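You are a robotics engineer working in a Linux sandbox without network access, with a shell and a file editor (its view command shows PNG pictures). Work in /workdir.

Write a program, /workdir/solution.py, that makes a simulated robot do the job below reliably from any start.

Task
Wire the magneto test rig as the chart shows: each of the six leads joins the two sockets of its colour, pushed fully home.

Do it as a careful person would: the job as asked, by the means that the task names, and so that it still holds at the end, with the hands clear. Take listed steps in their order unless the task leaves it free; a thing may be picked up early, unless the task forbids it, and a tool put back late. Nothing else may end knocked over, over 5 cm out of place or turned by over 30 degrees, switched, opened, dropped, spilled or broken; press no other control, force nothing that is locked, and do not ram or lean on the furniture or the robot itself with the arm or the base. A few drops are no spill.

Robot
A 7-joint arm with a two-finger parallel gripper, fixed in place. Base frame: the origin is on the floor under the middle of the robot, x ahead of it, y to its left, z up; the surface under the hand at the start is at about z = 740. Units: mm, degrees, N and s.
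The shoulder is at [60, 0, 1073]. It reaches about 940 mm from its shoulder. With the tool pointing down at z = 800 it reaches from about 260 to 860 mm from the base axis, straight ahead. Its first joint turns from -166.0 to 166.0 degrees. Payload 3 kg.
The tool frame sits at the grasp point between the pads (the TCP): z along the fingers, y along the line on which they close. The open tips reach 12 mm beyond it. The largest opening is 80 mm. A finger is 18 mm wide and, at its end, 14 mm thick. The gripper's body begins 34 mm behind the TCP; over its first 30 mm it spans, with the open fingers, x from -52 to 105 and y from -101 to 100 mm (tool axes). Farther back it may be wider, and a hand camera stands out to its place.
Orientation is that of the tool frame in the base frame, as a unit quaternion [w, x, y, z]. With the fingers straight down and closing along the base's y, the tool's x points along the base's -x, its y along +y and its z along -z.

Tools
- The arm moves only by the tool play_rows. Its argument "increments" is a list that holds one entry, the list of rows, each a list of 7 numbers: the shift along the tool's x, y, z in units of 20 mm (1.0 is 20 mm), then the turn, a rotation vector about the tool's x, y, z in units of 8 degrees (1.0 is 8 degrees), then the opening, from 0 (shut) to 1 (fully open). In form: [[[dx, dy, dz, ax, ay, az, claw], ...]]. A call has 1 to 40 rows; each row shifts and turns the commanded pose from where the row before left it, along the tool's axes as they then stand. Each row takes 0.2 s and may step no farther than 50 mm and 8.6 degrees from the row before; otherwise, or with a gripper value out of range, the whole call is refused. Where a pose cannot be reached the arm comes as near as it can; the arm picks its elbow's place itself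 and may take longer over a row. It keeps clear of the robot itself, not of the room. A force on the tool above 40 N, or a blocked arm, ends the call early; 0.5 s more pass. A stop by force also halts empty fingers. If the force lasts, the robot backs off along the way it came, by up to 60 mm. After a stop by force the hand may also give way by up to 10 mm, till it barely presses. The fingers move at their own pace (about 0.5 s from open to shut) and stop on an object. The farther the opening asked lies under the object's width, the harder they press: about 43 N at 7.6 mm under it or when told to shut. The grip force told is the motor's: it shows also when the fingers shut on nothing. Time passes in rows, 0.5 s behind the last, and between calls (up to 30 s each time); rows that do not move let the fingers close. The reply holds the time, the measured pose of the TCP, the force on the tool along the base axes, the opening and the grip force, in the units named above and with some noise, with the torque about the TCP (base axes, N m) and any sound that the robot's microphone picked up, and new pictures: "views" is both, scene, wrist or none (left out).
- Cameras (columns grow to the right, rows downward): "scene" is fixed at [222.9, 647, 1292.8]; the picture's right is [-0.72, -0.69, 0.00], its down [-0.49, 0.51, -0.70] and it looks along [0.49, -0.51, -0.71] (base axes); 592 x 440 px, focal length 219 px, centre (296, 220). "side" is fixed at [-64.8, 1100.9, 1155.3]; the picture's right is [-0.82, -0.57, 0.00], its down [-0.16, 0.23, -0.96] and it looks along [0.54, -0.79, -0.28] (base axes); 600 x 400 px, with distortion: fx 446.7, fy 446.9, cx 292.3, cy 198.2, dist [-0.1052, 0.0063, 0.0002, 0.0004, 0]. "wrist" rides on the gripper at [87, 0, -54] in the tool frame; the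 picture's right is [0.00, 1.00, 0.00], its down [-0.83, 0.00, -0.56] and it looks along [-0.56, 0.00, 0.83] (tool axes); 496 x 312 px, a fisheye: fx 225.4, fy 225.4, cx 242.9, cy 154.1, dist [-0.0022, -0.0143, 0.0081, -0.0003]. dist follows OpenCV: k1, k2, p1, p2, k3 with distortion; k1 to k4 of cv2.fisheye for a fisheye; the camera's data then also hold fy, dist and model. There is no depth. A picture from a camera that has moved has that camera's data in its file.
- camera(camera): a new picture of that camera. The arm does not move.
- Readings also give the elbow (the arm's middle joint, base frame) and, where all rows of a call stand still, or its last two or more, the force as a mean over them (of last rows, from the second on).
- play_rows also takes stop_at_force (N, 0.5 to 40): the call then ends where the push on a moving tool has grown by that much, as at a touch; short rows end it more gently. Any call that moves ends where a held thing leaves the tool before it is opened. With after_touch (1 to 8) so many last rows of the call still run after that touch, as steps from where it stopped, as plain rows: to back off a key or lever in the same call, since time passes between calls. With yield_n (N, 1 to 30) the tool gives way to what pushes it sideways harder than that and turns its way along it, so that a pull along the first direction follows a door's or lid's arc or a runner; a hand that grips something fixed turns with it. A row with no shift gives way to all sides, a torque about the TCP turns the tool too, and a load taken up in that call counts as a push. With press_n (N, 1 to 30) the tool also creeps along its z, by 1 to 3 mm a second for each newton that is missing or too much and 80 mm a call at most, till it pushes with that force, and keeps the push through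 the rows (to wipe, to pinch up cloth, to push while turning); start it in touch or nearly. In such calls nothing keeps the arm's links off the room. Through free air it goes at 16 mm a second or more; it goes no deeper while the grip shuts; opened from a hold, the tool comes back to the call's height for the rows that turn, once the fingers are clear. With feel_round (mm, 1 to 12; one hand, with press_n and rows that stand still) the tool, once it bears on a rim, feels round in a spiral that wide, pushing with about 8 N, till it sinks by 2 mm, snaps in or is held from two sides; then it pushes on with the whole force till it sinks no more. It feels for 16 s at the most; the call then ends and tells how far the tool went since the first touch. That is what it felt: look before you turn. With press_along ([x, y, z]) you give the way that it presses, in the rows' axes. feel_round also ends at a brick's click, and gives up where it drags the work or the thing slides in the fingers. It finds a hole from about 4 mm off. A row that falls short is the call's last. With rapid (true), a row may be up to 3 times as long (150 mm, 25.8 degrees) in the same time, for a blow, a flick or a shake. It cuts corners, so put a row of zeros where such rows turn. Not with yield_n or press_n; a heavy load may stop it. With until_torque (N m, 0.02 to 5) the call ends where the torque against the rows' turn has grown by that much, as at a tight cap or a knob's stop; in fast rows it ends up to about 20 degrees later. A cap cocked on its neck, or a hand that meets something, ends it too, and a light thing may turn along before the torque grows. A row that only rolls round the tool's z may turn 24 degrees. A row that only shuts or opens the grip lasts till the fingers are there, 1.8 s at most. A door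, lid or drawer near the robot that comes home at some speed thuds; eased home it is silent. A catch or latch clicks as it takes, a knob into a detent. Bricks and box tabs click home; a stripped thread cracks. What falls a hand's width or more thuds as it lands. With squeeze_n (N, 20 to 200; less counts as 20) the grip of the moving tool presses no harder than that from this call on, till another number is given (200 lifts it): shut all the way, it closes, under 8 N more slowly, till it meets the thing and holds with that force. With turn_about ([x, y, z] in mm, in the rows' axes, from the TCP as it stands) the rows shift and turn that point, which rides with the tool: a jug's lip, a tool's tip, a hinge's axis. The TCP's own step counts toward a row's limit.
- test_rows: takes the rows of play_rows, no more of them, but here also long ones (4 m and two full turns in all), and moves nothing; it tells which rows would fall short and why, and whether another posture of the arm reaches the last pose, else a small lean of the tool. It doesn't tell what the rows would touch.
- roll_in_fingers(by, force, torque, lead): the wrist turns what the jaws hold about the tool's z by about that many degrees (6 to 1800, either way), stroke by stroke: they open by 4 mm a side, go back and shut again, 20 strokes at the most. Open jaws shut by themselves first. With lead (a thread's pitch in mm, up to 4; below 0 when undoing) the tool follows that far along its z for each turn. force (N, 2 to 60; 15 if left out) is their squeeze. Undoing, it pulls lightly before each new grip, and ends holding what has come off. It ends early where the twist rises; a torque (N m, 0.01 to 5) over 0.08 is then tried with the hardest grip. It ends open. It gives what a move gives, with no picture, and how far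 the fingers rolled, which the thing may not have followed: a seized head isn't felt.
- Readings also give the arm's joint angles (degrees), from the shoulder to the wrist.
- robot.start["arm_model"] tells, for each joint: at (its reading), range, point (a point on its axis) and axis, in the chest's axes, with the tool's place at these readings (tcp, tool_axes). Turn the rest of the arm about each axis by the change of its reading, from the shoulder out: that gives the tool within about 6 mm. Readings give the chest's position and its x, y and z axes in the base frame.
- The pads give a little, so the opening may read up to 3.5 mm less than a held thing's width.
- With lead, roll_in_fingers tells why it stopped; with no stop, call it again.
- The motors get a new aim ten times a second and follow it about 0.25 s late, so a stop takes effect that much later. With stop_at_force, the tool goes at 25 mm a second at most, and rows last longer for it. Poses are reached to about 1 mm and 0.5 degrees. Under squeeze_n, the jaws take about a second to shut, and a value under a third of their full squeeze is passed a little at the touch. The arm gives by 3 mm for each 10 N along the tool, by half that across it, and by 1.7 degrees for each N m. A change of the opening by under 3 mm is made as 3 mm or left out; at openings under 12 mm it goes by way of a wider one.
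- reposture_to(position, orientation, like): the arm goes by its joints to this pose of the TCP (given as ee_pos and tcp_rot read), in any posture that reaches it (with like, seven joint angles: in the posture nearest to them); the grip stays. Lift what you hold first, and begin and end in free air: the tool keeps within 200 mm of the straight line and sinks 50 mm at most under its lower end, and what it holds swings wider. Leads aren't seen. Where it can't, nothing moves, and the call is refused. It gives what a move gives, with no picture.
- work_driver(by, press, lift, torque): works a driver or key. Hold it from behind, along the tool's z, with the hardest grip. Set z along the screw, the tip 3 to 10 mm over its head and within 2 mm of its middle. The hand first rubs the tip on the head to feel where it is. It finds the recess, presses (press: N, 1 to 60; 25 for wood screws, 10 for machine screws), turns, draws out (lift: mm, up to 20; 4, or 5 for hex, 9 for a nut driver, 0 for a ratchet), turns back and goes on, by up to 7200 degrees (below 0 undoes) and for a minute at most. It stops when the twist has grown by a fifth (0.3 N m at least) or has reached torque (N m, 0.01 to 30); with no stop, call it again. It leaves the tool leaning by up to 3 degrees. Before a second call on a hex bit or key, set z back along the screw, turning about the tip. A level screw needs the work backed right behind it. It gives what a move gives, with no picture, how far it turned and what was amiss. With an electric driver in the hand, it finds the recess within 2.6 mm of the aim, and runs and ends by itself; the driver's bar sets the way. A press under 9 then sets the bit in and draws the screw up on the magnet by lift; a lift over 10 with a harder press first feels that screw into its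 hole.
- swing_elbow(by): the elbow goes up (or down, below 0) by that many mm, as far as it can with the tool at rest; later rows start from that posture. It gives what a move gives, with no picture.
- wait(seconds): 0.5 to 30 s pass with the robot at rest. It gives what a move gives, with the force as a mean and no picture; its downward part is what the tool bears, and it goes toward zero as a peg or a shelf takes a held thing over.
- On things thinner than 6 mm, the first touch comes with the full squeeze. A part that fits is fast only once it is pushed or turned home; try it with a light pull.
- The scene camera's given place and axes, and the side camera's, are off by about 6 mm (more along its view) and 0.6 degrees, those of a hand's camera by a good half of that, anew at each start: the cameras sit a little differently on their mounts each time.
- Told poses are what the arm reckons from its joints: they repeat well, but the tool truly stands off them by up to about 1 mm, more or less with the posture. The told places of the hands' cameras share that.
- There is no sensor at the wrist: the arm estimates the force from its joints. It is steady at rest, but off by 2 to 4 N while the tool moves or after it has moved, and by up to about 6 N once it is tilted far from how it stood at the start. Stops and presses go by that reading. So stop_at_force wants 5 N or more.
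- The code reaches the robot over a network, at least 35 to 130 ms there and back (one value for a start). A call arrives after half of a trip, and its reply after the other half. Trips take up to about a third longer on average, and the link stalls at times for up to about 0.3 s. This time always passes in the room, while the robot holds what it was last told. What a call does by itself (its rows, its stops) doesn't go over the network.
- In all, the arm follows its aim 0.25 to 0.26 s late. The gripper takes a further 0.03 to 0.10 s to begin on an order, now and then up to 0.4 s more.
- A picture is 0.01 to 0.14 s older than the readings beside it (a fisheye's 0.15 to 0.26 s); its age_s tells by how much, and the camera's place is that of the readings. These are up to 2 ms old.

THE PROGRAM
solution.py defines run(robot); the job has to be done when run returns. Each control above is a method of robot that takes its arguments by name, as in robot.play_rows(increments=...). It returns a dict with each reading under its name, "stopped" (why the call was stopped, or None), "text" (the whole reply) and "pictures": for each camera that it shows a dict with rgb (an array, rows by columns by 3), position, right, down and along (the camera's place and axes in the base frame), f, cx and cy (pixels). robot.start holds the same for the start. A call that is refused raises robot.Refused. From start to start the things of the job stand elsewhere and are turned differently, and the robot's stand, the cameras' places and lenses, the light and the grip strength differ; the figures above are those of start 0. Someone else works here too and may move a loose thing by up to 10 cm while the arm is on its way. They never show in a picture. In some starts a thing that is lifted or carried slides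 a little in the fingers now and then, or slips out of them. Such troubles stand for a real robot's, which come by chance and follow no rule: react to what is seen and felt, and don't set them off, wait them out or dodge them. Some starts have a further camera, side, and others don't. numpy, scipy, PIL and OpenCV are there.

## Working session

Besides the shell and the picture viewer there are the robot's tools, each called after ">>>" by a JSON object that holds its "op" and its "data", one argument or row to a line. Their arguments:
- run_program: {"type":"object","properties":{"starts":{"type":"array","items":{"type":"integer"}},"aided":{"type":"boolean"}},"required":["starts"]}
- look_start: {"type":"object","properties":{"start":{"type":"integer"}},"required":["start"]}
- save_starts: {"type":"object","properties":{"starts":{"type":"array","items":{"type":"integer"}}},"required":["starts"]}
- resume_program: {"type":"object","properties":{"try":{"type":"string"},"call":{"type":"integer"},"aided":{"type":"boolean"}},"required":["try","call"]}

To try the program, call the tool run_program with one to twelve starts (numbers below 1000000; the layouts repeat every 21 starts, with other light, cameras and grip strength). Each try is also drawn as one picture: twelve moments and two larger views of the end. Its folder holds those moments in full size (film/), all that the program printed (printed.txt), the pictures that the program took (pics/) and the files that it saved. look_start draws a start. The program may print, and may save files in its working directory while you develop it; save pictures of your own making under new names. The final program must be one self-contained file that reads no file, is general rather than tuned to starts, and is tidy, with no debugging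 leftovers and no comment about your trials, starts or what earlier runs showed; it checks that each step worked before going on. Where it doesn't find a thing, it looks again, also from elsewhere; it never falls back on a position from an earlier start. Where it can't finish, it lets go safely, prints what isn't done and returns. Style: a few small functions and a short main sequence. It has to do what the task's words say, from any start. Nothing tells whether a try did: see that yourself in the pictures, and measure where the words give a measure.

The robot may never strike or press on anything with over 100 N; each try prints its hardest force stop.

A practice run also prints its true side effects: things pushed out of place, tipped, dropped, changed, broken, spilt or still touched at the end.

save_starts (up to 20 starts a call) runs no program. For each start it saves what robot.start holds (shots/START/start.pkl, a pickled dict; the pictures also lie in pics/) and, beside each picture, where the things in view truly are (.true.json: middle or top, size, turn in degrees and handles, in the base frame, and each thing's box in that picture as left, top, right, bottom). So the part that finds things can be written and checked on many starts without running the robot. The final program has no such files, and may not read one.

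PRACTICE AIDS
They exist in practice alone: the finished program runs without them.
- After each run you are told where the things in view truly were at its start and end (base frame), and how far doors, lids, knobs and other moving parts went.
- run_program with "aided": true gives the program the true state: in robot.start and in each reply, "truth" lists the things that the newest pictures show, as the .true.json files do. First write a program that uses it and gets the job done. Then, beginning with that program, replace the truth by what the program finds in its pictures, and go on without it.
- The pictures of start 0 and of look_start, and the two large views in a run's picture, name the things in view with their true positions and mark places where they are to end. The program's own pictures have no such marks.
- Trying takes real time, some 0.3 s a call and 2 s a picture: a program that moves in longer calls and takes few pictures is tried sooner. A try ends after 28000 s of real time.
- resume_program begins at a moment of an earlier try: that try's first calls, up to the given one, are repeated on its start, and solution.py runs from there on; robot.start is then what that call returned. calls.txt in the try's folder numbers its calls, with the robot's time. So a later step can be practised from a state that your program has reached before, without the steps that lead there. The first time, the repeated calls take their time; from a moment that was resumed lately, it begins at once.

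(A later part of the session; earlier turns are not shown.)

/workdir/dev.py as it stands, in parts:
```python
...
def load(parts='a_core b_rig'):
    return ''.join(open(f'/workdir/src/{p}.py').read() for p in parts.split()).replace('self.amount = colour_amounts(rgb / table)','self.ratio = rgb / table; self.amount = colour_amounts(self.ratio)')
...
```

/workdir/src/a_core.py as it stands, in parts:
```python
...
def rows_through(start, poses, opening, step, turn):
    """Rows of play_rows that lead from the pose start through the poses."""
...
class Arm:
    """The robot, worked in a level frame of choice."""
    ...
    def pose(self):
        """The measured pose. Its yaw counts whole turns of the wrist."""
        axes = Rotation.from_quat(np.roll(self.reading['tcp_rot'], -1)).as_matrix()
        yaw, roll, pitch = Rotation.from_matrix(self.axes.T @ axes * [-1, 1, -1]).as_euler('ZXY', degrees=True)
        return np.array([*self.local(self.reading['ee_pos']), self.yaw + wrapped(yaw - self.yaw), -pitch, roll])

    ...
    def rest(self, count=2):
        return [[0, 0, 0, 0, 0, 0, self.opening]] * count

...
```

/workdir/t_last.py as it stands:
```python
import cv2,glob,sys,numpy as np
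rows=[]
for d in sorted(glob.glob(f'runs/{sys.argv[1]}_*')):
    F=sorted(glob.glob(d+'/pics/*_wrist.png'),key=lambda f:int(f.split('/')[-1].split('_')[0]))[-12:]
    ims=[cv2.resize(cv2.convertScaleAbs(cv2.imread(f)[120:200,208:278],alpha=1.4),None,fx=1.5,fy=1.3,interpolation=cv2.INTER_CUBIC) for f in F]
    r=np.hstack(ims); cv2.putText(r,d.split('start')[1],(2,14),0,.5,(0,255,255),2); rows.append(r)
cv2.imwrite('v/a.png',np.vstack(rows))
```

View /workdir/v/a.png

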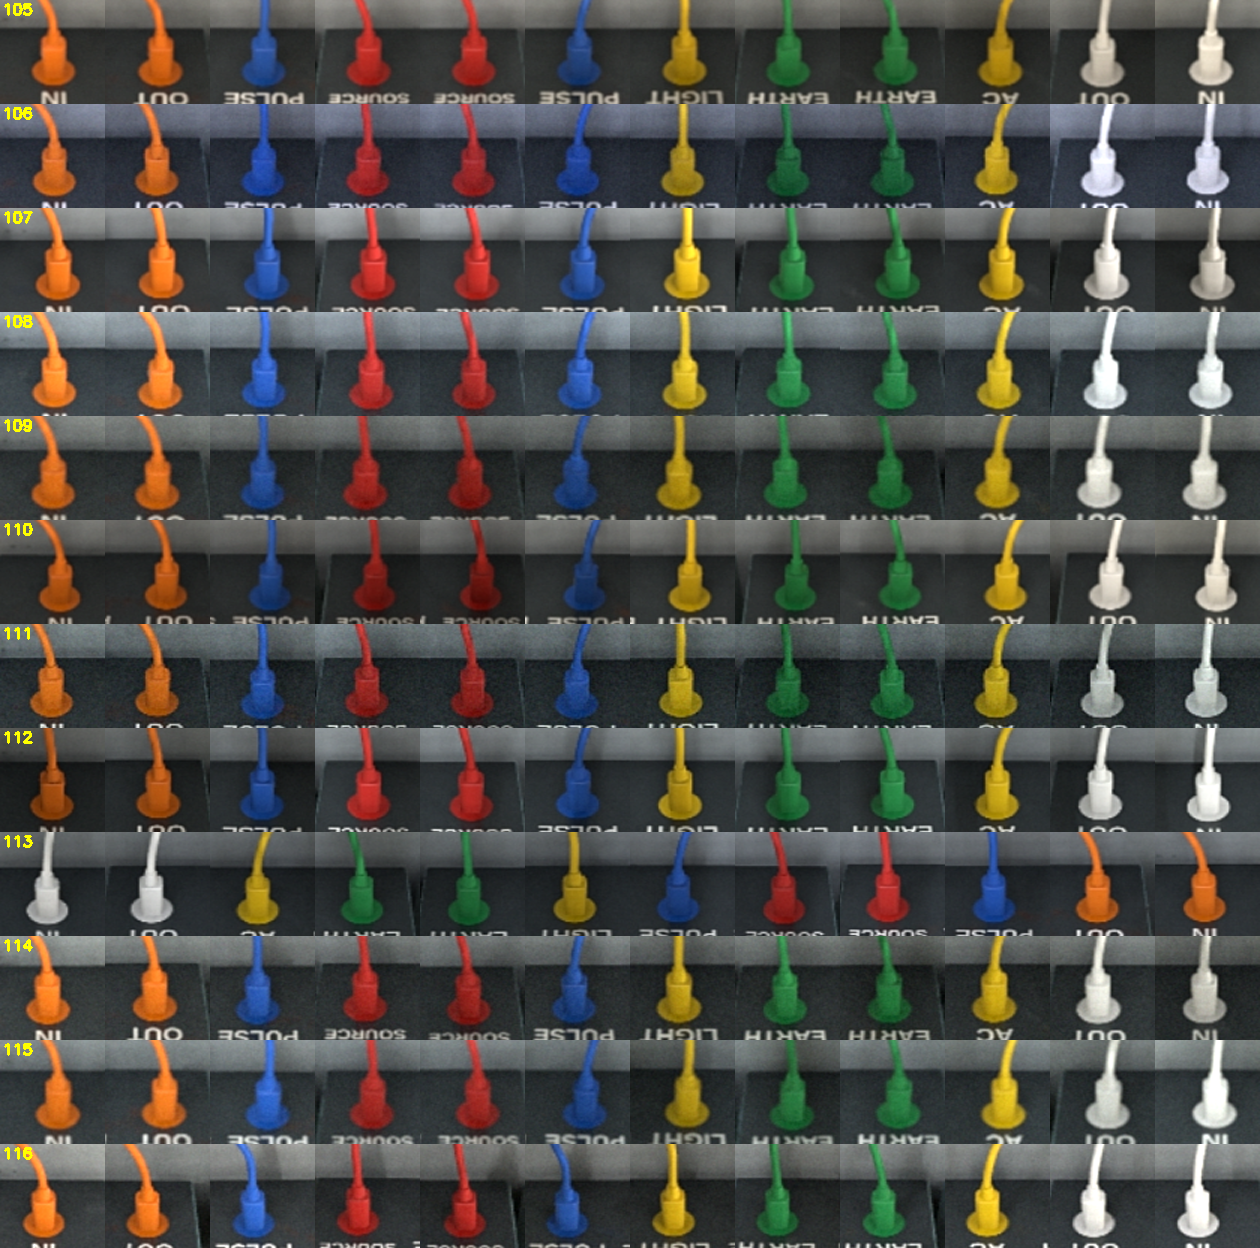

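>>> {"op": "run_program", "data": {
  "starts": [117,118,119,120,121,122,123,124,125,4321,56789,987654]
}}

```text
start 117: the program ran to its end; ended at 989 s after 661 calls; force stops 1, the hardest at 42 N; side effects: none; picture: runs/039_start117/film.png
truly, at the start (base frame, mm): orange lead middle [644.0, 76.0, 742.0]; orange plug middle [773.0, 178.0, 746.0], turned -29.0 degrees; orange plug middle [514.0, -27.0, 746.0], turned -17.0 degrees; blue lead middle [704.0, 173.0, 742.0]; blue plug middle [816.0, 294.0, 746.0], turned 120.0 degrees; blue plug middle [592.0, 51.0, 746.0], turned 122.0 degrees; red lead middle [590.0, 185.0, 742.0]; red plug middle [679.0, 324.0, 746.0], turned -15.0 degrees; red plug middle [500.0, 46.0, 746.0], turned -8.0 degrees; yellow lead middle [236.0, -236.0, 742.0]; yellow plug middle [315.0, -91.0, 746.0], turned 137.0 degrees; yellow plug middle [157.0, -380.0, 746.0], turned 138.0 degrees; green lead middle [354.0, -295.0, 742.0]; green plug middle [479.0, -186.0, 746.0], turned -105.0 degrees; green plug middle [230.0, -403.0, 746.0], turned -72.0 degrees; white lead middle [434.0, -186.0, 742.0]
truly, at the end (base frame, mm): orange lead middle [735.0, 90.0, 762.0]; orange plug middle [835.0, 105.0, 785.0], turned -125.0 degrees; orange plug middle [769.0, 40.0, 785.0], turned -53.0 degrees; blue lead middle [621.0, 0.0, 764.0]; blue plug middle [609.0, -120.0, 785.0], turned -127.0 degrees; blue plug middle [733.0, 3.0, 785.0], turned -24.0 degrees; red lead middle [614.0, 8.0, 764.0]; red plug middle [646.0, -83.0, 785.0], turned -130.0 degrees; red plug middle [696.0, -34.0, 785.0], turned 46.0 degrees; yellow lead middle [461.0, -158.0, 770.0]; yellow plug middle [450.0, -280.0, 785.0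], turned 149.0 degrees; yellow plug middle [573.0, -157.0, 785.0], turned 76.0 degrees; green lead middle [453.0, -153.0, 763.0]; green plug middle [536.0, -194.0, 785.0], turned -87.0 degrees; green plug middle [486.0, -243.0, 785.0], turned -157.0 degrees; white lead middle [326.0, -282.0, 764.0]
All six leads are wired.

start 118: the program ran to its end; ended at 888 s after 627 calls; force stops 0; side effects: none; picture: runs/039_start118/film.png
truly, at the start (base frame, mm): orange lead middle [502.0, 479.0, 742.0]; orange plug middle [470.0, 641.0, 746.0], turned 34.0 degrees; orange plug middle [535.0, 317.0, 746.0], turned 46.0 degrees; blue lead middle [450.0, 470.0, 742.0]; blue plug middle [413.0, 631.0, 746.0], turned 176.0 degrees; blue plug middle [487.0, 310.0, 746.0], turned 178.0 degrees; red lead middle [300.0, 486.0, 742.0]; red plug middle [290.0, 650.0, 746.0], turned 21.0 degrees; red plug middle [309.0, 321.0, 746.0], turned 29.0 degrees; yellow lead middle [355.0, 46.0, 742.0]; yellow plug middle [364.0, 211.0, 746.0], turned 162.0 degrees; yellow plug middle [345.0, -118.0, 746.0], turned 163.0 degrees; green lead middle [389.0, 57.0, 742.0]; green plug middle [393.0, 222.0, 746.0], turned 30.0 degrees; green plug middle [384.0, -108.0, 746.0], turned 24.0 degrees; white lead middle [439.0, 52.0, 742.0]
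truly, at the end (base frame, mm): orange lead middle [506.0, 533.0, 762.0]; orange plug middle [566.0, 615.0, 785.0], turned 87.0 degrees; orange plug middle [566.0, 522.0, 785.0], turned 139.0 degrees; blue lead middle [489.0, 389.0, 765.0]; blue plug middle [566.0, 296.0, 785.0], turned -48.0 degrees; blue plug middle [566.0, 470.0, 785.0], turned -104.0 degrees; red lead middle [479.0, 390.0, 764.0]; red plug middle [566.0, 348.0, 785.0], turned -64.0 degrees; red plug middle [566.0, 418.0, 785.0], turned 92.0 degrees; yellow lead middle [487.0, 162.0, 769.0]; yellow plug middle [566.0, 70.0, 785.0], turned 53.0 degrees; yellow plug middle [566.0, 244.0, 785.0], turned 140.0 degrees; green lead middle [479.0, 164.0, 763.0]; green plug middle [566.0, 192.0, 785.0], turned 21.0 degrees; green plug middle [566.0, 122.0, 785.0], turned 157.0 degrees; white lead middle [480.0, -19.0, 763.0]
All six leads are wired.

start 119: the program ran to its end; ended at 961 s after 674 calls; force stops 0; side effects: none; picture: runs/039_start119/film.png
truly, at the start (base frame, mm): orange lead middle [325.0, 549.0, 744.0]; orange plug middle [219.0, 672.0, 746.0], turned -35.0 degrees; orange plug middle [396.0, 402.0, 746.0], turned -72.0 degrees; blue lead middle [353.0, 480.0, 742.0]; blue plug middle [241.0, 598.0, 746.0], turned -72.0 degrees; blue plug middle [468.0, 363.0, 746.0], turned -71.0 degrees; red lead middle [298.0, 403.0, 742.0]; red plug middle [150.0, 477.0, 746.0], turned 81.0 degrees; red plug middle [446.0, 330.0, 746.0], turned 89.0 degrees; yellow lead middle [469.0, 151.0, 742.0]; yellow plug middle [365.0, 279.0, 746.0], turned -155.0 degrees; yellow plug middle [573.0, 23.0, 746.0], turned -155.0 degrees; green lead middle [658.0, 152.0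, 742.0]; green plug middle [510.0, 220.0, 746.0], turned 73.0 degrees; green plug middle [796.0, 69.0, 746.0], turned 7.0 degrees; white lead middle [667.0, 114.0, 744.0]
truly, at the end (base frame, mm): orange lead middle [287.0, 534.0, 764.0]; orange plug middle [319.0, 623.0, 785.0], turned 21.0 degrees; orange plug middle [385.0, 557.0, 785.0], turned -11.0 degrees; blue lead middle [423.0, 407.0, 769.0]; blue plug middle [544.0, 397.0, 785.0], turned 113.0 degrees; blue plug middle [421.0, 520.0, 785.0], turned 115.0 degrees; red lead middle [417.0, 403.0, 763.0]; red plug middle [458.0, 484.0, 785.0], turned 105.0 degrees; red plug middle [508.0, 434.0, 785.0], turned -179.0 degrees; yellow lead middle [583.0, 248.0, 770.0]; yellow plug middle [581.0, 361.0, 785.0], turned 4.0 degrees; yellow plug middle [704.0, 238.0, 785.0], turned 14.0 degrees; green lead middle [578.0, 240.0, 763.0]; green plug middle [618.0, 324.0, 785.0], turned 114.0 degrees; green plug middle [667.0, 274.0, 785.0], turned -50.0 degrees; white lead middle [712.0, 107.0, 766.0]
All six leads are wired.

start 120: the program ran to its end; ended at 1353 s after 887 calls; force stops 7, the hardest at 47 N; side effects: none; picture: runs/039_start120/film.png
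truly, at the start (base frame, mm): orange lead middle [397.0, 521.0, 742.0]; orange plug middle [418.0, 685.0, 746.0], turned 86.0 degrees; orange plug middle [392.0, 357.0, 746.0], turned 122.0 degrees; blue lead middle [410.0, 521.0, 744.0]; blue plug middle [373.0, 681.0, 746.0], turned 102.0 degrees; blue plug middle [451.0, 361.0, 746.0], turned 19.0 degrees; red lead middle [326.0, 559.0, 742.0]; red plug middle [322.0, 724.0, 746.0], turned 19.0 degrees; red plug middle [330.0, 394.0, 746.0], turned 27.0 degrees; yellow lead middle [256.0, 128.0, 742.0]; yellow plug middle [261.0, 293.0, 746.0], turned 164.0 degrees; yellow plug middle [251.0, -37.0, 746.0], turned 165.0 degrees; green lead middle [414.0, -46.0, 744.0]; green plug middle [489.0, 101.0, 746.0], turned -123.0 degrees; green plug middle [355.0, -199.0, 746.0], turned 164.0 degrees; white lead middle [451.0, 65.0, 742.0]
truly, at the end (base frame, mm): orange lead middle [456.0, 534.0, 762.0]; orange plug middle [516.0, 615.0, 785.0], turned -83.0 degrees; orange plug middle [516.0, 522.0, 785.0], turned 77.0 degrees; blue lead middle [444.0, 375.0, 765.0]; blue plug middle [516.0, 470.0, 785.0], turned 19.0 degrees; blue plug middle [516.0, 296.0, 785.0], turned -90.0 degrees; red lead middle [429.0, 389.0, 764.0]; red plug middle [516.0, 348.0, 785.0], turned -25.0 degrees; red plug middle [516.0, 418.0, 785.0], turned 45.0 degrees; yellow lead middle [437.0, 163.0, 768.0]; yellow plug middle [516.0, 244.0, 785.0], turned -154.0 degrees; yellow plug middle [515.0, 70.0, 785.0], turned -153.0 degrees; green lead middle [430.0, 163.0, 763.0]; green plug middle [516.0, 122.0, 785.0], turned -24.0 degrees; green plug middle [516.0, 192.0, 785.0], turned 143.0 degrees; white lead middle [430.0, -18.0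, 763.0]
Trying again: the hand was stopped on its way.
Trying again: the yellow plug did not go in.
All six leads are wired.

start 121: the program ran to its end; ended at 927 s after 671 calls; force stops 0; side effects: none; picture: runs/039_start121/film.png
truly, at the start (base frame, mm): orange lead middle [590.0, 526.0, 742.0]; orange plug middle [575.0, 690.0, 746.0], turned 28.0 degrees; orange plug middle [632.0, 367.0, 746.0], turned -178.0 degrees; blue lead middle [562.0, 430.0, 742.0]; blue plug middle [523.0, 591.0, 746.0], turned 102.0 degrees; blue plug middle [604.0, 271.0, 746.0], turned 137.0 degrees; red lead middle [492.0, 531.0, 742.0]; red plug middle [459.0, 692.0, 746.0], turned 29.0 degrees; red plug middle [525.0, 369.0, 746.0], turned 37.0 degrees; yellow lead middle [452.0, -39.0, 742.0]; yellow plug middle [407.0, 120.0, 746.0], turned -179.0 degrees; yellow plug middle [497.0, -198.0, 746.0], turned -178.0 degrees; green lead middle [504.0, 80.0, 742.0]; green plug middle [528.0, 242.0, 746.0], turned 87.0 degrees; green plug middle [506.0, -83.0, 746.0], turned -150.0 degrees; white lead middle [542.0, 87.0, 744.0]
truly, at the end (base frame, mm): orange lead middle [609.0, 532.0, 760.0]; orange plug middle [666.0, 615.0, 785.0], turned -79.0 degrees; orange plug middle [666.0, 522.0, 785.0], turned -85.0 degrees; blue lead middle [626.0, 368.0, 766.0]; blue plug middle [666.0, 296.0, 785.0], turned -109.0 degrees; blue plug middle [666.0, 470.0, 785.0], turned 103.0 degrees; red lead middle [579.0, 390.0, 763.0]; red plug middle [666.0, 348.0, 785.0], turned -70.0 degrees; red plug middle [666.0, 418.0, 785.0], turned 66.0 degrees; yellow lead middle [587.0, 162.0, 770.0]; yellow plug middle [666.0, 244.0, 785.0], turned -90.0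 degrees; yellow plug middle [666.0, 70.0, 785.0], turned -145.0 degrees; green lead middle [579.0, 163.0, 764.0]; green plug middle [666.0, 192.0, 785.0], turned -81.0 degrees; green plug middle [666.0, 122.0, 785.0], turned -6.0 degrees; white lead middle [580.0, -18.0, 764.0]
All six leads are wired.

start 122: the program ran to its end; ended at 873 s after 629 calls; force stops 0; side effects: none; picture: runs/039_start122/film.png
truly, at the start (base frame, mm): orange lead middle [599.0, 436.0, 742.0]; orange plug middle [560.0, 596.0, 746.0], turned 37.0 degrees; orange plug middle [639.0, 275.0, 746.0], turned 49.0 degrees; blue lead middle [508.0, 506.0, 742.0]; blue plug middle [507.0, 671.0, 746.0], turned 163.0 degrees; blue plug middle [510.0, 341.0, 746.0], turned 165.0 degrees; red lead middle [420.0, 361.0, 742.0]; red plug middle [441.0, 525.0, 746.0], turned 10.0 degrees; red plug middle [399.0, 198.0, 746.0], turned 18.0 degrees; yellow lead middle [429.0, -43.0, 742.0]; yellow plug middle [430.0, 122.0, 746.0], turned 165.0 degrees; yellow plug middle [428.0, -208.0, 746.0], turned 166.0 degrees; green lead middle [559.0, -35.0, 742.0]; green plug middle [511.0, 123.0, 746.0], turned 48.0 degrees; green plug middle [607.0, -192.0, 746.0], turned 43.0 degrees; white lead middle [505.0, 38.0, 742.0]
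truly, at the end (base frame, mm): orange lead middle [608.0, 483.0, 760.0]; orange plug middle [666.0, 565.0, 785.0], turned -74.0 degrees; orange plug middle [666.0, 472.0, 785.0], turned 90.0 degrees; blue lead middle [589.0, 338.0, 764.0]; blue plug middle [666.0, 246.0, 785.0], turned 55.0 degrees; blue plug middle [666.0, 420.0, 785.0], turned -87.0 degrees; red lead middle [579.0, 339.0, 763.0]; red plug middle [666.0, 298.0, 785.0], turned 57.0 degrees; red plug middle [666.0, 368.0, 785.0], turned -89.0 degrees; yellow lead middle [587.0, 112.0, 771.0]; yellow plug middle [666.0, 20.0, 785.0], turned 72.0 degrees; yellow plug middle [666.0, 194.0, 785.0], turned -64.0 degrees; green lead middle [579.0, 113.0, 763.0]; green plug middle [666.0, 142.0, 785.0], turned -51.0 degrees; green plug middle [666.0, 72.0, 785.0], turned 101.0 degrees; white lead middle [580.0, -69.0, 763.0]
All six leads are wired.

start 123: the program ran to its end; ended at 1156 s after 780 calls; force stops 2, the hardest at 46 N; side effects: none; picture: runs/039_start123/film.png
truly, at the start (base frame, mm): orange lead middle [479.0, 578.0, 742.0]; orange plug middle [484.0, 743.0, 746.0], turned 21.0 degrees; orange plug middle [474.0, 413.0, 746.0], turned 33.0 degrees; blue lead middle [339.0, 606.0, 742.0]; blue plug middle [347.0, 771.0, 746.0], turned 90.0 degrees; blue plug middle [328.0, 442.0, 746.0], turned 107.0 degrees; red lead middle [315.0, 679.0, 742.0]; red plug middle [301.0, 843.0, 746.0], turned 51.0 degrees; red plug middle [327.0, 514.0, 746.0], turned 65.0 degrees; yellow lead middle [310.0, 53.0, 742.0]; yellow plug middle [272.0, 214.0, 746.0], turned 179.0 degrees; yellow plug middle [348.0, -107.0, 746.0], turned 180.0 degrees; green lead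 middle [425.0, 232.0, 742.0]; green plug middle [384.0, 392.0, 746.0], turned 46.0 degrees; green plug middle [466.0, 73.0, 746.0], turned 40.0 degrees; white lead middle [342.0, 210.0, 742.0]
truly, at the end (base frame, mm): orange lead middle [452.0, 708.0, 759.0]; orange plug middle [516.0, 715.0, 785.0], turned 90.0 degrees; orange plug middle [516.0, 622.0, 785.0], turned 32.0 degrees; blue lead middle [474.0, 468.0, 766.0]; blue plug middle [516.0, 396.0, 785.0], turned -23.0 degrees; blue plug middle [516.0, 570.0, 785.0], turned -116.0 degrees; red lead middle [430.0, 489.0, 763.0]; red plug middle [516.0, 518.0, 785.0], turned -88.0 degrees; red plug middle [516.0, 448.0, 785.0], turned -136.0 degrees; yellow lead middle [440.0, 262.0, 763.0]; yellow plug middle [516.0, 344.0, 785.0], turned 61.0 degrees; yellow plug middle [516.0, 170.0, 785.0], turned -111.0 degrees; green lead middle [430.0, 263.0, 762.0]; green plug middle [516.0, 222.0, 785.0], turned -120.0 degrees; green plug middle [516.0, 292.0, 785.0], turned 102.0 degrees; white lead middle [431.0, 95.0, 789.0]
Trying again: the green plug did not go in.
All six leads are wired.

start 124: the program ran to its end; ended at 920 s after 657 calls; force stops 0; side effects: none; picture: runs/039_start124/film.png
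truly, at the start (base frame, mm): orange lead middle [582.0, 326.0, 742.0]; orange plug middle [545.0, 487.0, 746.0], turned 36.0 degrees; orange plug middle [620.0, 165.0, 746.0], turned 48.0 degrees; blue lead middle [620.0, 481.0, 742.0]; blue plug middle [617.0, 646.0, 746.0], turned 164.0 degrees; blue plug middle [623.0, 316.0, 746.0], turned 166.0 degrees; red lead middle [424.0, 428.0, 742.0]; red plug middle [449.0, 591.0, 746.0], turned 9.0 degrees; red plug middle [399.0, 265.0, 746.0], turned 16.0 degrees; yellow lead middle [535.0, 118.0, 742.0]; yellow plug middle [532.0, 283.0, 746.0], turned 167.0 degrees; yellow plug middle [539.0, -47.0, 746.0], turned 168.0 degrees; green lead middle [599.0, 106.0, 742.0]; green plug middle [576.0, 270.0, 746.0], turned 39.0 degrees; green plug middle [622.0, -57.0, 746.0], turned 34.0 degrees; white lead middle [580.0, -53.0, 742.0]
truly, at the end (base frame, mm): orange lead middle [607.0, 484.0, 760.0]; orange plug middle [666.0, 565.0, 785.0], turned -70.0 degrees; orange plug middle [666.0, 472.0, 785.0], turned 145.0 degrees; blue lead middle [591.0, 340.0, 763.0]; blue plug middle [666.0, 420.0, 785.0], turned -69.0 degrees; blue plug middle [666.0, 246.0, 785.0], turned 26.0 degrees; red lead middle [579.0, 339.0, 764.0]; red plug middle [666.0, 298.0, 785.0], turned 16.0 degrees; red plug middle [666.0, 368.0, 785.0], turned -95.0 degrees; yellow lead middle [587.0, 112.0, 771.0]; yellow plug middle [666.0, 20.0, 785.0], turned 54.0 degrees; yellow plug middle [666.0, 194.0, 785.0], turned 92.0 degrees; green lead middle [578.0, 112.0, 763.0]; green plug middle [666.0, 142.0, 785.0], turned 72.0 degrees; green plug middle [666.0, 72.0, 785.0], turned 130.0 degrees; white lead middle [580.0, -69.0, 763.0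]
All six leads are wired.

start 125: the program ran to its end; ended at 937 s after 660 calls; force stops 0; side effects: none; picture: runs/039_start125/film.png
truly, at the start (base frame, mm): orange lead middle [493.0, 462.0, 742.0]; orange plug middle [503.0, 626.0, 746.0], turned 19.0 degrees; orange plug middle [483.0, 297.0, 746.0], turned 31.0 degrees; blue lead middle [448.0, 502.0, 742.0]; blue plug middle [452.0, 667.0, 746.0], turned 161.0 degrees; blue plug middle [444.0, 337.0, 746.0], turned 163.0 degrees; red lead middle [364.0, 516.0, 742.0]; red plug middle [354.0, 681.0, 746.0], turned 21.0 degrees; red plug middle [375.0, 351.0, 746.0], turned 29.0 degrees; yellow lead middle [451.0, -32.0, 742.0]; yellow plug middle [405.0, 126.0, 746.0], turned -178.0 degrees; yellow plug middle [497.0, -190.0, 746.0], turned -177.0 degrees; green lead middle [568.0, 0.0, 742.0]; green plug middle [578.0, 165.0, 746.0], turned 28.0 degrees; green plug middle [559.0, -164.0, 746.0], turned 23.0 degrees; white lead middle [522.0, 70.0, 742.0]
truly, at the end (base frame, mm): orange lead middle [557.0, 534.0, 761.0]; orange plug middle [616.0, 615.0, 785.0], turned -75.0 degrees; orange plug middle [616.0, 522.0, 785.0], turned 19.0 degrees; blue lead middle [539.0, 388.0, 764.0]; blue plug middle [616.0, 296.0, 785.0], turned -75.0 degrees; blue plug middle [616.0, 470.0, 785.0], turned 31.0 degrees; red lead middle [529.0, 389.0, 764.0]; red plug middle [616.0, 348.0, 785.0], turned -69.0 degrees; red plug middle [616.0, 418.0, 785.0], turned 65.0 degrees; yellow lead middle [537.0, 161.0, 771.0]; yellow plug middle [616.0, 244.0, 785.0], turned 173.0 degrees; yellow plug middle [616.0, 70.0, 785.0], turned -106.0 degrees; green lead middle [529.0, 165.0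, 765.0]; green plug middle [616.0, 122.0, 785.0], turned -119.0 degrees; green plug middle [616.0, 192.0, 785.0], turned -95.0 degrees; white lead middle [530.0, -19.0, 763.0]
All six leads are wired.

start 4321: the program ran to its end; ended at 1020 s after 780 calls; force stops 0; side effects: none; picture: runs/039_start4321/film.png
truly, at the start (base frame, mm): orange lead middle [590.0, 526.0, 742.0]; orange plug middle [575.0, 690.0, 746.0], turned 28.0 degrees; orange plug middle [632.0, 368.0, 746.0], turned -178.0 degrees; blue lead middle [562.0, 431.0, 742.0]; blue plug middle [523.0, 591.0, 746.0], turned 102.0 degrees; blue plug middle [604.0, 271.0, 746.0], turned 137.0 degrees; red lead middle [492.0, 531.0, 742.0]; red plug middle [459.0, 692.0, 746.0], turned 29.0 degrees; red plug middle [525.0, 369.0, 746.0], turned 37.0 degrees; yellow lead middle [452.0, -39.0, 742.0]; yellow plug middle [407.0, 120.0, 746.0], turned -179.0 degrees; yellow plug middle [497.0, -198.0, 746.0], turned -178.0 degrees; green lead middle [504.0, 80.0, 742.0]; green plug middle [528.0, 242.0, 746.0], turned 87.0 degrees; green plug middle [506.0, -83.0, 746.0], turned -150.0 degrees; white lead middle [542.0, 87.0, 744.0]
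truly, at the end (base frame, mm): orange lead middle [608.0, 533.0, 761.0]; orange plug middle [666.0, 615.0, 785.0], turned 87.0 degrees; orange plug middle [666.0, 522.0, 785.0], turned -26.0 degrees; blue lead middle [589.0, 390.0, 765.0]; blue plug middle [666.0, 470.0, 785.0], turned -93.0 degrees; blue plug middle [666.0, 296.0, 785.0], turned 120.0 degrees; red lead middle [579.0, 389.0, 763.0]; red plug middle [666.0, 348.0, 785.0], turned -36.0 degrees; red plug middle [666.0, 418.0, 785.0], turned 57.0 degrees; yellow lead middle [587.0, 161.0, 770.0]; yellow plug middle [666.0, 244.0, 785.0], turned -96.0 degrees; yellow plug middle [666.0, 70.0, 785.0], turned -121.0 degrees; green lead middle [579.0, 164.0, 763.0]; green plug middle [666.0, 122.0, 785.0], turned 116.0 degrees; green plug middle [666.0, 192.0, 785.0], turned 176.0 degrees; white lead middle [580.0, -18.0, 763.0]
Trying again: a orange socket could not be looked at.
Trying again: a orange socket could not be looked at.
Trying again: a orange socket could not be looked at.
Trying again: a orange socket could not be looked at.
Trying again: a orange socket could not be looked at.
Trying again: a orange socket could not be looked at.
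Trying again: a orange socket could not be looked at.
Trying again: a orange socket could not be looked at.
Trying again: a orange socket could not be looked at.
Trying again: a orange socket could not be looked at.
Trying again: a orange socket could not be looked at.
Trying again: a orange socket could not be looked at.
Trying again: a orange socket could not be looked at.
Trying again: a orange socket could not be looked at.
Trying again: a orange socket could not be looked at.
Trying again: a orange socket could not be looked at.
Trying again: a orange socket could not be looked at.
Trying again: a orange socket could not be looked at.
Trying again: a orange socket could not be looked at.
Trying again: a orange socket could not be looked at.
Trying again: a orange socket could not be looked at.
Trying again: a orange socket could not be looked at.
Trying again: a orange socket could not be looked at.
All six leads are wired.

start 56789: the program ran to its end; ended at 853 s after 1361 calls; force stops 0; side effects: none; picture: runs/039_start56789/film.png
truly, at the start (base frame, mm): orange lead middle [740.0, 17.0, 742.0]; orange plug middle [835.0, 151.0, 746.0], turned -78.0 degrees; orange plug middle [649.0, -121.0, 746.0], turned -68.0 degrees; blue lead middle [752.0, 36.0, 744.0]; blue plug middle [902.0, 105.0, 746.0], turned -30.0 degrees; blue plug middle [596.0, -15.0, 746.0], turned 111.0 degrees; red lead middle [615.0, 65.0, 742.0]; red plug middle [709.0, 201.0, 746.0], turned -17.0 degrees; red plug middle [521.0, -71.0, 746.0], turned -9.0 degrees; yellow lead middle [338.0, -369.0, 744.0]; yellow plug middle [429.0, -232.0, 746.0], turned -69.0 degrees; yellow plug middle [251.0, -510.0, 746.0], turned -122.0 degrees; green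 lead middle [357.0, -396.0, 742.0]; green plug middle [471.0, -280.0, 746.0], turned 141.0 degrees; green plug middle [218.0, -479.0, 746.0], turned -96.0 degrees; white lead middle [492.0, -292.0, 742.0]
truly, at the end (base frame, mm): orange lead middle [764.0, 58.0, 752.0]; orange plug middle [906.0, 35.0, 785.0], turned -66.0 degrees; orange plug middle [622.0, -11.0, 746.0], turned 128.0 degrees; blue lead middle [691.0, -71.0, 766.0]; blue plug middle [803.0, -68.0, 785.0], turned -139.0 degrees; blue plug middle [680.0, -191.0, 785.0], turned -146.0 degrees; red lead middle [615.0, 65.0, 742.0]; red plug middle [709.0, 201.0, 746.0], turned -9.0 degrees; red plug middle [521.0, -71.0, 746.0], turned -45.0 degrees; yellow lead middle [534.0, -231.0, 763.0]; yellow plug middle [520.0, -351.0, 785.0], turned 73.0 degrees; yellow plug middle [643.0, -228.0, 785.0], turned 58.0 degrees; green lead middle [525.0, -223.0, 763.0]; green plug middle [607.0, -264.0, 785.0], turned 112.0 degrees; green plug middle [557.0, -314.0, 785.0], turned -141.0 degrees; white lead middle [396.0, -353.0, 764.0]
Trying again: the bench could not be looked over.
Trying again: the bench could not be looked over.
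Trying again: the bench could not be looked over.
Trying again: the bench could not be looked over.
Trying again: the bench could not be looked over.
Trying again: the bench could not be looked over.
Trying again: the bench could not be looked over.
Trying again: the bench could not be looked over.
Trying again: the bench could not be looked over.
Trying again: the bench could not be looked over.
Trying again: the bench could not be looked over.
Trying again: the bench could not be looked over.
Trying again: the bench could not be looked over.
Trying again: the bench could not be looked over.
Trying again: the bench could not be looked over.
Trying again: the bench could not be looked over.
Trying again: the bench could not be looked over.
Trying again: the bench could not be looked over.
Trying again: the bench could not be looked over.
Trying again: the bench could not be looked over.
Trying again: the bench could not be looked over.
Trying again: the bench could not be looked over.
Trying again: the bench could not be looked over.
Trying again: the bench could not be looked over.
Trying again: the bench could not be looked over.
Trying again: the bench could not be looked over.
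Trying again: the bench could not be looked over.
Not wired: red, orange.

start 987654: the program ran to its end; ended at 938 s after 671 calls; force stops 2, the hardest at 42 N; side effects: none; picture: runs/039_start987654/film.png
truly, at the start (base frame, mm): orange lead middle [518.0, 402.0, 742.0]; orange plug middle [538.0, 565.0, 746.0], turned 16.0 degrees; orange plug middle [499.0, 238.0, 746.0], turned 28.0 degrees; blue lead middle [450.0, 475.0, 742.0]; blue plug middle [485.0, 636.0, 746.0], turned 150.0 degrees; blue plug middle [415.0, 314.0, 746.0], turned 152.0 degrees; red lead middle [344.0, 558.0, 742.0]; red plug middle [382.0, 718.0, 746.0], turned 5.0 degrees; red plug middle [306.0, 397.0, 746.0], turned 12.0 degrees; yellow lead middle [339.0, 94.0, 742.0]; yellow plug middle [316.0, 257.0, 746.0], turned 173.0 degrees; yellow plug middle [361.0, -69.0, 746.0], turned 174.0 degrees; green lead middle [380.0, 57.0, 742.0]; green plug middle [352.0, 219.0, 746.0], turned 41.0 degrees; green plug middle [409.0, -106.0, 746.0], turned 36.0 degrees; white lead middle [513.0, -33.0, 742.0]
truly, at the end (base frame, mm): orange lead middle [505.0, 534.0, 761.0]; orange plug middle [566.0, 522.0, 785.0], turned -94.0 degrees; orange plug middle [566.0, 615.0, 785.0], turned 89.0 degrees; blue lead middle [490.0, 388.0, 762.0]; blue plug middle [566.0, 296.0, 785.0], turned -87.0 degrees; blue plug middle [566.0, 470.0, 785.0], turned 165.0 degrees; red lead middle [479.0, 389.0, 763.0]; red plug middle [566.0, 348.0, 785.0], turned -73.0 degrees; red plug middle [566.0, 418.0, 785.0], turned 165.0 degrees; yellow lead middle [488.0, 162.0, 769.0]; yellow plug middle [566.0, 70.0, 785.0], turned -58.0 degrees; yellow plug middle [566.0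, 244.0, 785.0], turned 46.0 degrees; green lead middle [479.0, 163.0, 763.0]; green plug middle [566.0, 192.0, 785.0], turned -8.0 degrees; green plug middle [566.0, 122.0, 785.0], turned 113.0 degrees; white lead middle [480.0, -19.0, 764.0]
All six leads are wired.
```

```bash
cd /workdir; python3 - <<'E'
for r in ('039_start56789','039_start4321'):
    L=[l.split() for l in open(f'runs/{r}/calls.txt') if l[0].isdigit()]
    cams=[i for i,l in enumerate(L) if l[3]=='camera']
    i=cams[-1]
    print(r,len(L),'last cam',L[i])
    print(' '.join(f"{l[0]}:{l[1]}:{l[3][:4]}" for l in L[i-14:i+50]))
    print('reposture',[l[0] for l in L if l[3].startswith('rep')],'swing',[l[0] for l in L if l[3].startswith('swing')])
E
for r in 039_start56789 039_start4321; do f=$(ls runs/$r/pics/*.json | sort -t/ -k4 -n | tail -1); echo $f; cat $f | cut -c1-160; echo; done
```

```text
039_start56789 1361 last cam ['469', '678.5', 's', 'camera']
455:661.5:play 456:663.5:play 457:664.7:play 458:664.8:came 459:667.5:play 460:667.6:came 461:667.7:test 462:669.0:play 463:672.6:play 464:673.8:play 465:675.4:play 466:676.8:play 467:676.9:test 468:678.4:play 469:678.5:came 470:679.4:play 471:679.5:test 472:679.6:test 473:679.7:test 474:679.7:test 475:679.8:test 476:679.9:test 477:680.0:test 478:680.1:test 479:680.1:test 480:680.2:test 481:680.3:test 482:680.4:test 483:680.5:test 484:680.5:test 485:680.6:test 486:680.7:test 487:680.8:test 488:680.8:test 489:680.9:test 490:681.0:test 491:681.1:test 492:681.1:test 493:681.2:test 494:681.3:test 495:681.4:test 496:681.5:test 497:681.5:test 498:681.6:test 499:681.7:test 500:681.8:test 501:683.1:play 502:684.3:play 503:685.7:play 504:685.8:test 505:685.9:test 506:685.9:test 507:686.0:test 508:686.1:test 509:686.2:test 510:686.3:test 511:686.4:test 512:686.4:test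 513:686.5:test 514:686.6:test 515:686.7:test 516:686.7:test 517:686.8:test 518:686.9:test
reposture ['32', '81', '325', '396'] swing []
039_start4321 780 last cam ['641', '941.2', 's', 'camera']
627:925.0:play 628:925.1:came 629:925.3:test 630:926.7:play 631:928.0:play 632:931.7:play 633:932.9:play 634:934.8:play 635:936.2:play 636:936.4:test 637:937.8:play 638:937.9:came 639:938.1:test 640:941.0:play 641:941.2:came 642:941.3:test 643:941.5:test 644:941.6:test 645:941.8:test 646:943.5:play 647:944.9:play 648:945.1:test 649:945.2:test 650:945.4:test 651:945.5:test 652:946.9:play 653:948.3:play 654:948.4:test 655:948.5:test 656:948.7:test 657:948.8:test 658:950.2:play 659:951.6:play 660:951.7:test 661:951.9:test 662:952.0:test 663:952.1:test 664:953.5:play 665:954.9:play 666:955.0:test 667:955.2:test 668:955.3:test 669:955.5:test 670:956.9:play 671:958.2:play 672:958.4:test 673:958.5:test 674:958.7:test 675:958.8:test 676:960.2:play 677:961.6:play 678:961.7:test 679:961.8:test 680:962.0:test 681:962.1:test 682:963.5:play 683:964.9:play 684:965.0:test 685:965.2:test 686:965.3:test 687:965.4:test 688:966.8:play 689:968.2:play 690:968.4:test
reposture ['29'] swing []
runs/039_start56789/pics/514_wrist.json
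{"position": [808.0, 135.0, 909.3], "right": [0.7056, 0.7086, 0.0052], "down": [0.5065, -0.5094, 0.6957], "along": [0.4956, -0.4882, -0.7183], "f": 225.4, "cx":

runs/039_start4321/pics/693_wrist.json
{"position": [523.5, 615.4, 908.5], "right": [-0.0048, 1.0, 0.0009], "down": [0.7158, 0.0028, 0.6983], "along": [0.6983, 0.004, -0.7158], "f": 225.4, "cx": 242.
```

View /workdir/runs/039_start56789/film.png

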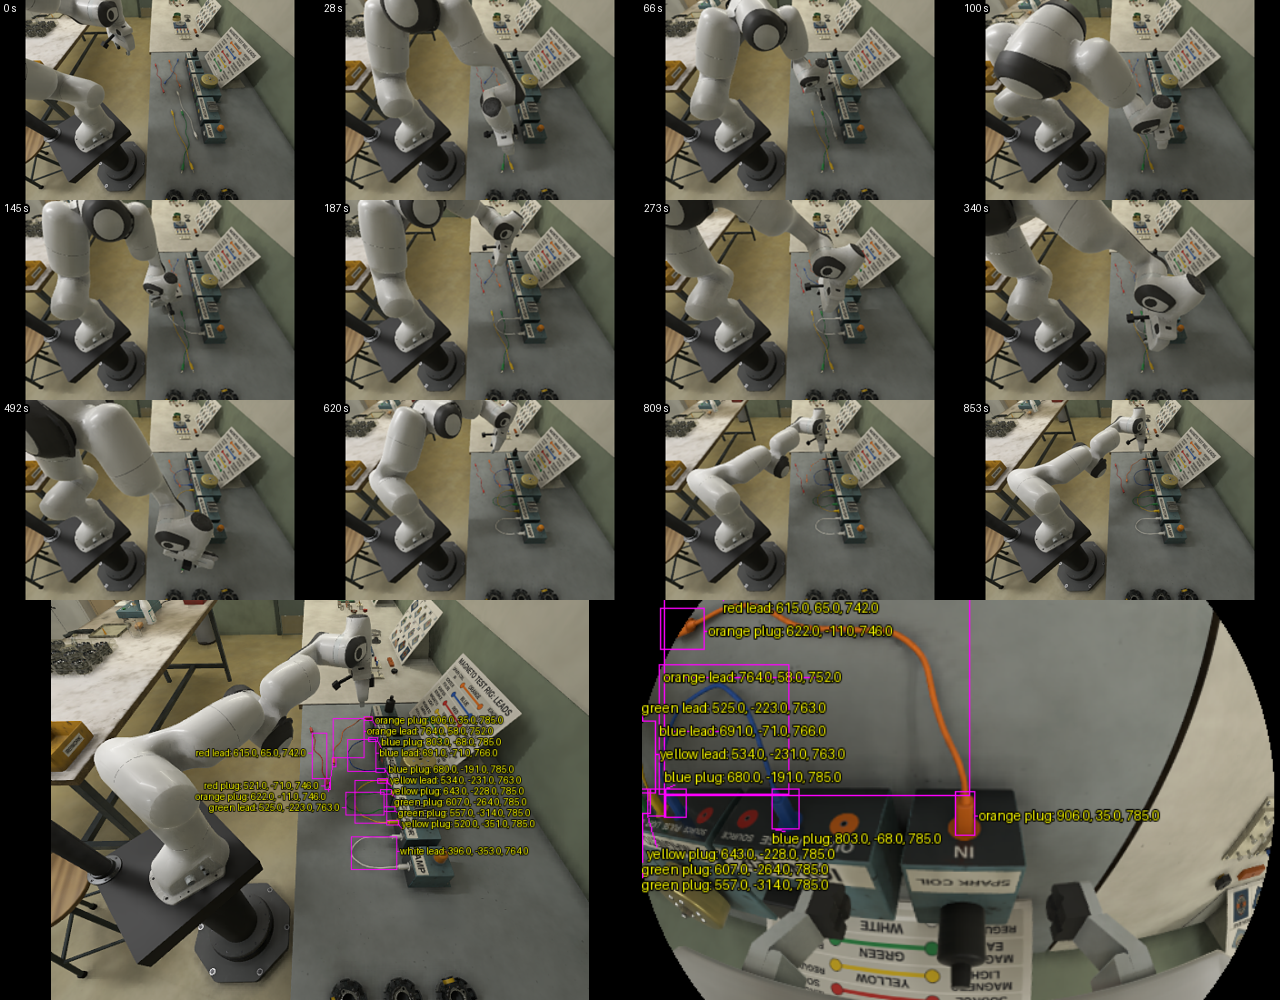

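```bash
cd /workdir && cat src/a_core.py > solution.py && cat >> solution.py <<'E'
def run(robot):
    def show(tag,r): print(tag,r.get('ee_pos'),r.get('joint angles'),'elbow',r.get('elbow'),'|',r.get('stopped'))
    r=robot.start; show('start',r)
    print(str(r.get('arm_model'))[:1200])
    arm=Arm(robot); arm.yaw=arm.pose[3]; p=arm.pose; print(p.round(1))
    up=p+(0,0,90,0,0,0); up[:2]=(60,0)+(p[:2]-(60,0))*640/np.linalg.norm(p[:2]-(60,0))
    rows=rows_through(p,[up],1.0,35,8)+arm.rest()
    print('TEST',robot.test_rows(increments=[rows])['text'][:700])
    r=robot.play_rows(increments=[rows]); show('moved',r); print(r['text'][:500])
E
```

```text
(no output)
```

>>> {"op": "resume_program", "data": {
  "try": "039_start56789",
  "call": 468
}}

```text
start 56789: the program ran to its end; ended at 679 s after 2 calls; force stops 0; side effects: none; picture: runs/040_start56789/film.png
truly, at the start (base frame, mm): orange lead middle [740.0, 17.0, 742.0]; orange plug middle [835.0, 151.0, 746.0], turned -78.0 degrees; orange plug middle [649.0, -121.0, 746.0], turned -68.0 degrees; blue lead middle [752.0, 36.0, 744.0]; blue plug middle [902.0, 105.0, 746.0], turned -30.0 degrees; blue plug middle [596.0, -15.0, 746.0], turned 111.0 degrees; red lead middle [615.0, 65.0, 742.0]; red plug middle [709.0, 201.0, 746.0], turned -17.0 degrees; red plug middle [521.0, -71.0, 746.0], turned -9.0 degrees; yellow lead middle [338.0, -369.0, 744.0]; yellow plug middle [429.0, -232.0, 746.0], turned -69.0 degrees; yellow plug middle [251.0, -510.0, 746.0], turned -122.0 degrees; green lead middle [357.0, -396.0, 742.0]; green plug middle [471.0, -280.0, 746.0], turned 141.0 degrees; green plug middle [218.0, -479.0, 746.0], turned -96.0 degrees; white lead middle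 [492.0, -292.0, 742.0]
truly, at the end (base frame, mm): orange lead middle [764.0, 58.0, 752.0]; orange plug middle [906.0, 35.0, 785.0], turned -66.0 degrees; orange plug middle [622.0, -11.0, 746.0], turned 128.0 degrees; blue lead middle [691.0, -71.0, 766.0]; blue plug middle [803.0, -68.0, 785.0], turned -139.0 degrees; blue plug middle [680.0, -191.0, 785.0], turned -146.0 degrees; red lead middle [615.0, 65.0, 742.0]; red plug middle [709.0, 201.0, 746.0], turned -9.0 degrees; red plug middle [521.0, -71.0, 746.0], turned -45.0 degrees; yellow lead middle [534.0, -231.0, 763.0]; yellow plug middle [520.0, -351.0, 785.0], turned 73.0 degrees; yellow plug middle [643.0, -228.0, 785.0], turned 58.0 degrees; green lead middle [525.0, -223.0, 763.0]; green plug middle [607.0, -264.0, 785.0], turned 112.0 degrees; green plug middle [557.0, -314.0, 785.0], turned -141.0 degrees; white lead middle [396.0, -353.0, 764.0]
start [875.3, 68.0, 870.7] [6.9, 87.6, -6.0, 5.5, -1.6, 80.4, 52.0] elbow [378.0, 29.8, 1004.0] | None
{'at': [25.67, -33.01, -3.71, 153.44, -2.42, 59.42, 23.71], 'range': [[-164.0, 164.0], [-99.0, 99.0], [-164.0, 164.0], [6.0, 174.0], [-164.0, 164.0], [-33.0, 179.0], [-209.0, 119.0]], 'point': [[60.0, 0.0, 0.0], [60.0, 0.0, 0.0], [-95.2, -74.6, 265.0], [-30.6, -49.5, 309.8], [311.9, 97.6, 186.2], [311.9, 97.6, 186.2], [392.7, 133.1, 79.4]], 'axis': [[0.0, 0.0, 1.0], [-0.4332, 0.9013, 0.0], [-0.491, -0.236, 0.8386], [-0.3835, 0.9229, 0.0352], [0.789, 0.3472, -0.507], [-0.4034, 0.915, -0.0012], [0.0023, -0.0003, -1.0]], 'slides': [False, False, False, False, False, False, False], 'tcp': [392.9, 133.0, -20.6], 'tool_axes': [[-1.0, -0.0015, -0.0023], [-0.0015, 1.0, -0.0003], [0.0023, -0.0003, -1.0]]}
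[ 8.753e+02  6.800e+01  1.307e+02 -4.480e+01  9.900e+00  3.000e-01]
TEST would fall short: row 1, 2, 3, 4, 5, 6 (row 1: joint 4 at its end (1 is at the shoulder); short by 34.0 mm and 0.0 degrees; another posture of the arm reaches the last pose)
moved [875.3, 67.9, 870.5] [6.9, 87.6, -6.0, 5.5, -1.6, 80.4, 52.0] elbow [378.0, 29.8, 1004.0] | None
clock: 679.2
ee_pos: [875.3, 67.9, 870.5]
tcp_rot: [0.081, 0.38, 0.921, -0.031]
contact_force: [-1.4, 0.5, 1.1]
ft_torque: [0.13, -0.29, -0.07]
finger_gap: 80.1
gripper_force: 0.1
joint angles: [6.9, 87.6, -6.0, 5.5, -1.6, 80.4, 52.0]
elbow: [378.0, 29.8, 1004.0]
out of reach, approached as far as the arm can: row 1 (row 1: joint 4 at its end (1 is at the shoulder); short by 34.0 mm and 0.0 degrees)
joints allow a turn about the tool's z of: [60.0, -260.0]
chest position: [0.1, 0.0, 1073.1]
ches
```

>>> {"op": "resume_program", "data": {
  "try": "039_start4321",
  "call": 640
}}

```text
start 4321: the program ran to its end; ended at 942 s after 2 calls; force stops 0; side effects: none; picture: runs/041_start4321/film.png
truly, at the start (base frame, mm): orange lead middle [590.0, 526.0, 742.0]; orange plug middle [575.0, 690.0, 746.0], turned 28.0 degrees; orange plug middle [632.0, 368.0, 746.0], turned -178.0 degrees; blue lead middle [562.0, 431.0, 742.0]; blue plug middle [523.0, 591.0, 746.0], turned 102.0 degrees; blue plug middle [604.0, 271.0, 746.0], turned 137.0 degrees; red lead middle [492.0, 531.0, 742.0]; red plug middle [459.0, 692.0, 746.0], turned 29.0 degrees; red plug middle [525.0, 369.0, 746.0], turned 37.0 degrees; yellow lead middle [452.0, -39.0, 742.0]; yellow plug middle [407.0, 120.0, 746.0], turned -179.0 degrees; yellow plug middle [497.0, -198.0, 746.0], turned -178.0 degrees; green lead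 middle [504.0, 80.0, 742.0]; green plug middle [528.0, 242.0, 746.0], turned 87.0 degrees; green plug middle [506.0, -83.0, 746.0], turned -150.0 degrees; white lead middle [542.0, 87.0, 744.0]
truly, at the end (base frame, mm): orange lead middle [608.0, 533.0, 761.0]; orange plug middle [666.0, 615.0, 785.0], turned 87.0 degrees; orange plug middle [666.0, 522.0, 785.0], turned -26.0 degrees; blue lead middle [589.0, 390.0, 765.0]; blue plug middle [666.0, 470.0, 785.0], turned -93.0 degrees; blue plug middle [666.0, 296.0, 785.0], turned 120.0 degrees; red lead middle [579.0, 389.0, 763.0]; red plug middle [666.0, 348.0, 785.0], turned -36.0 degrees; red plug middle [666.0, 418.0, 785.0], turned 57.0 degrees; yellow lead middle [587.0, 161.0, 770.0]; yellow plug middle [666.0, 244.0, 785.0], turned -96.0 degrees; yellow plug middle [666.0, 70.0, 785.0], turned -121.0 degrees; green lead middle [579.0, 164.0, 763.0]; green plug middle [666.0, 122.0, 785.0], turned 116.0 degrees; green plug middle [666.0, 192.0, 785.0], turned 176.0 degrees; white lead middle [580.0, -18.0, 763.0]
start [617.6, 615.6, 870.4] [47.7, 76.8, 6.6, 25.5, -14.7, 71.6, 52.6] elbow [272.9, 247.9, 1065.0] | None
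{'at': [8.83, -29.06, 1.67, 138.0, 0.84, 70.98, 9.95], 'range': [[-164.0, 164.0], [-99.0, 99.0], [-164.0, 164.0], [6.0, 174.0], [-164.0, 164.0], [-33.0, 179.0], [-209.0, 119.0]], 'point': [[60.0, 0.0, 0.0], [60.0, 0.0, 0.0], [-91.7, -23.5, 276.2], [-20.8, -10.1, 316.3], [363.0, 58.8, 269.6], [363.0, 58.8, 269.6], [449.8, 74.1, 162.7]], 'axis': [[0.0, 0.0, 1.0], [-0.1534, 0.9882, 0.0], [-0.48, -0.0745, 0.8741], [-0.1785, 0.9838, -0.0141], [0.9314, 0.1643, -0.3247], [-0.1738, 0.9848, -0.0003], [0.0013, -0.0001, -1.0]], 'slides': [False, False, False, False, False, False, False], 'tcp': [449.9, 74.1, 62.7], 'tool_axes': [[-1.0, -0.0011, -0.0013], [-0.0011, 1.0, -0.0001], [0.0013, -0.0001, -1.0]]}
[ 6.176e+02  6.156e+02  1.304e+02  2.000e-01  1.010e+01 -0.000e+00]
TEST would fall short: row 1, 2, 3, 4, 5, 6, 7 (row 1: joint 4 at its end (1 is at the shoulder); short by 14.0 mm and 0.0 degrees; another posture of the arm reaches the last pose)
moved [609.8, 606.4, 877.3] [48.0, 86.7, 23.5, 6.6, -31.0, 81.1, 51.1] elbow [250.1, 260.1, 1014.9] | None
clock: 942.3
ee_pos: [609.8, 606.4, 877.3]
tcp_rot: [0.083, -0.002, 0.997, 0.0]
contact_force: [-0.3, 0.9, -1.0]
ft_torque: [-0.35, -0.09, 0.21]
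finger_gap: 80.1
gripper_force: 0.0
joint angles: [48.0, 86.7, 23.5, 6.6, -31.0, 81.1, 51.1]
elbow: [250.1, 260.1, 1014.9]
out of reach, approached as far as the arm can: row 1 (row 1: joint 4 at its end (1 is at the shoulder); short by 14.0 mm and 0.0 degrees)
joints allow a turn about the tool's z of: [60.0, -260.0]
chest position: [-0.0, 0.0, 1072.9]
```

```bash
cd /workdir && python3 t_last.py 039 && python3 - <<'E'
import glob,json,numpy as np
L=[l.split() for l in open('runs/039_start120/calls.txt') if l[0].isdigit()]
cams=[l for l in L if l[3]=='camera']
F=sorted(glob.glob('runs/039_start120/pics/*_wrist.json'),key=lambda f:int(f.split('/')[-1].split('_')[0]))
print(len(cams),len(F))
for l,f in zip(cams,F[len(F)-len(cams):]):
    p=json.load(open(f))['position']
    if abs(p[1]-70)<4 and p[2]<920: print(l[0],l[1],f.split('/')[-1],p)
E
```

```text
185 186
391 566.2 435_wrist.json [374.6, 68.5, 874.8]
396 576.3 440_wrist.json [371.6, 70.0, 839.2]
398 579.2 442_wrist.json [352.0, 69.8, 879.2]
696 1051.2 751_wrist.json [334.6, 68.3, 874.0]
698 1054.0 753_wrist.json [334.9, 69.8, 830.4]
789 1241.0 848_wrist.json [335.1, 69.8, 874.4]
791 1243.8 850_wrist.json [334.5, 68.4, 831.5]
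800 1255.3 859_wrist.json [375.1, 68.3, 910.0]
859 1335.1 919_wrist.json [374.4, 68.9, 909.1]
```

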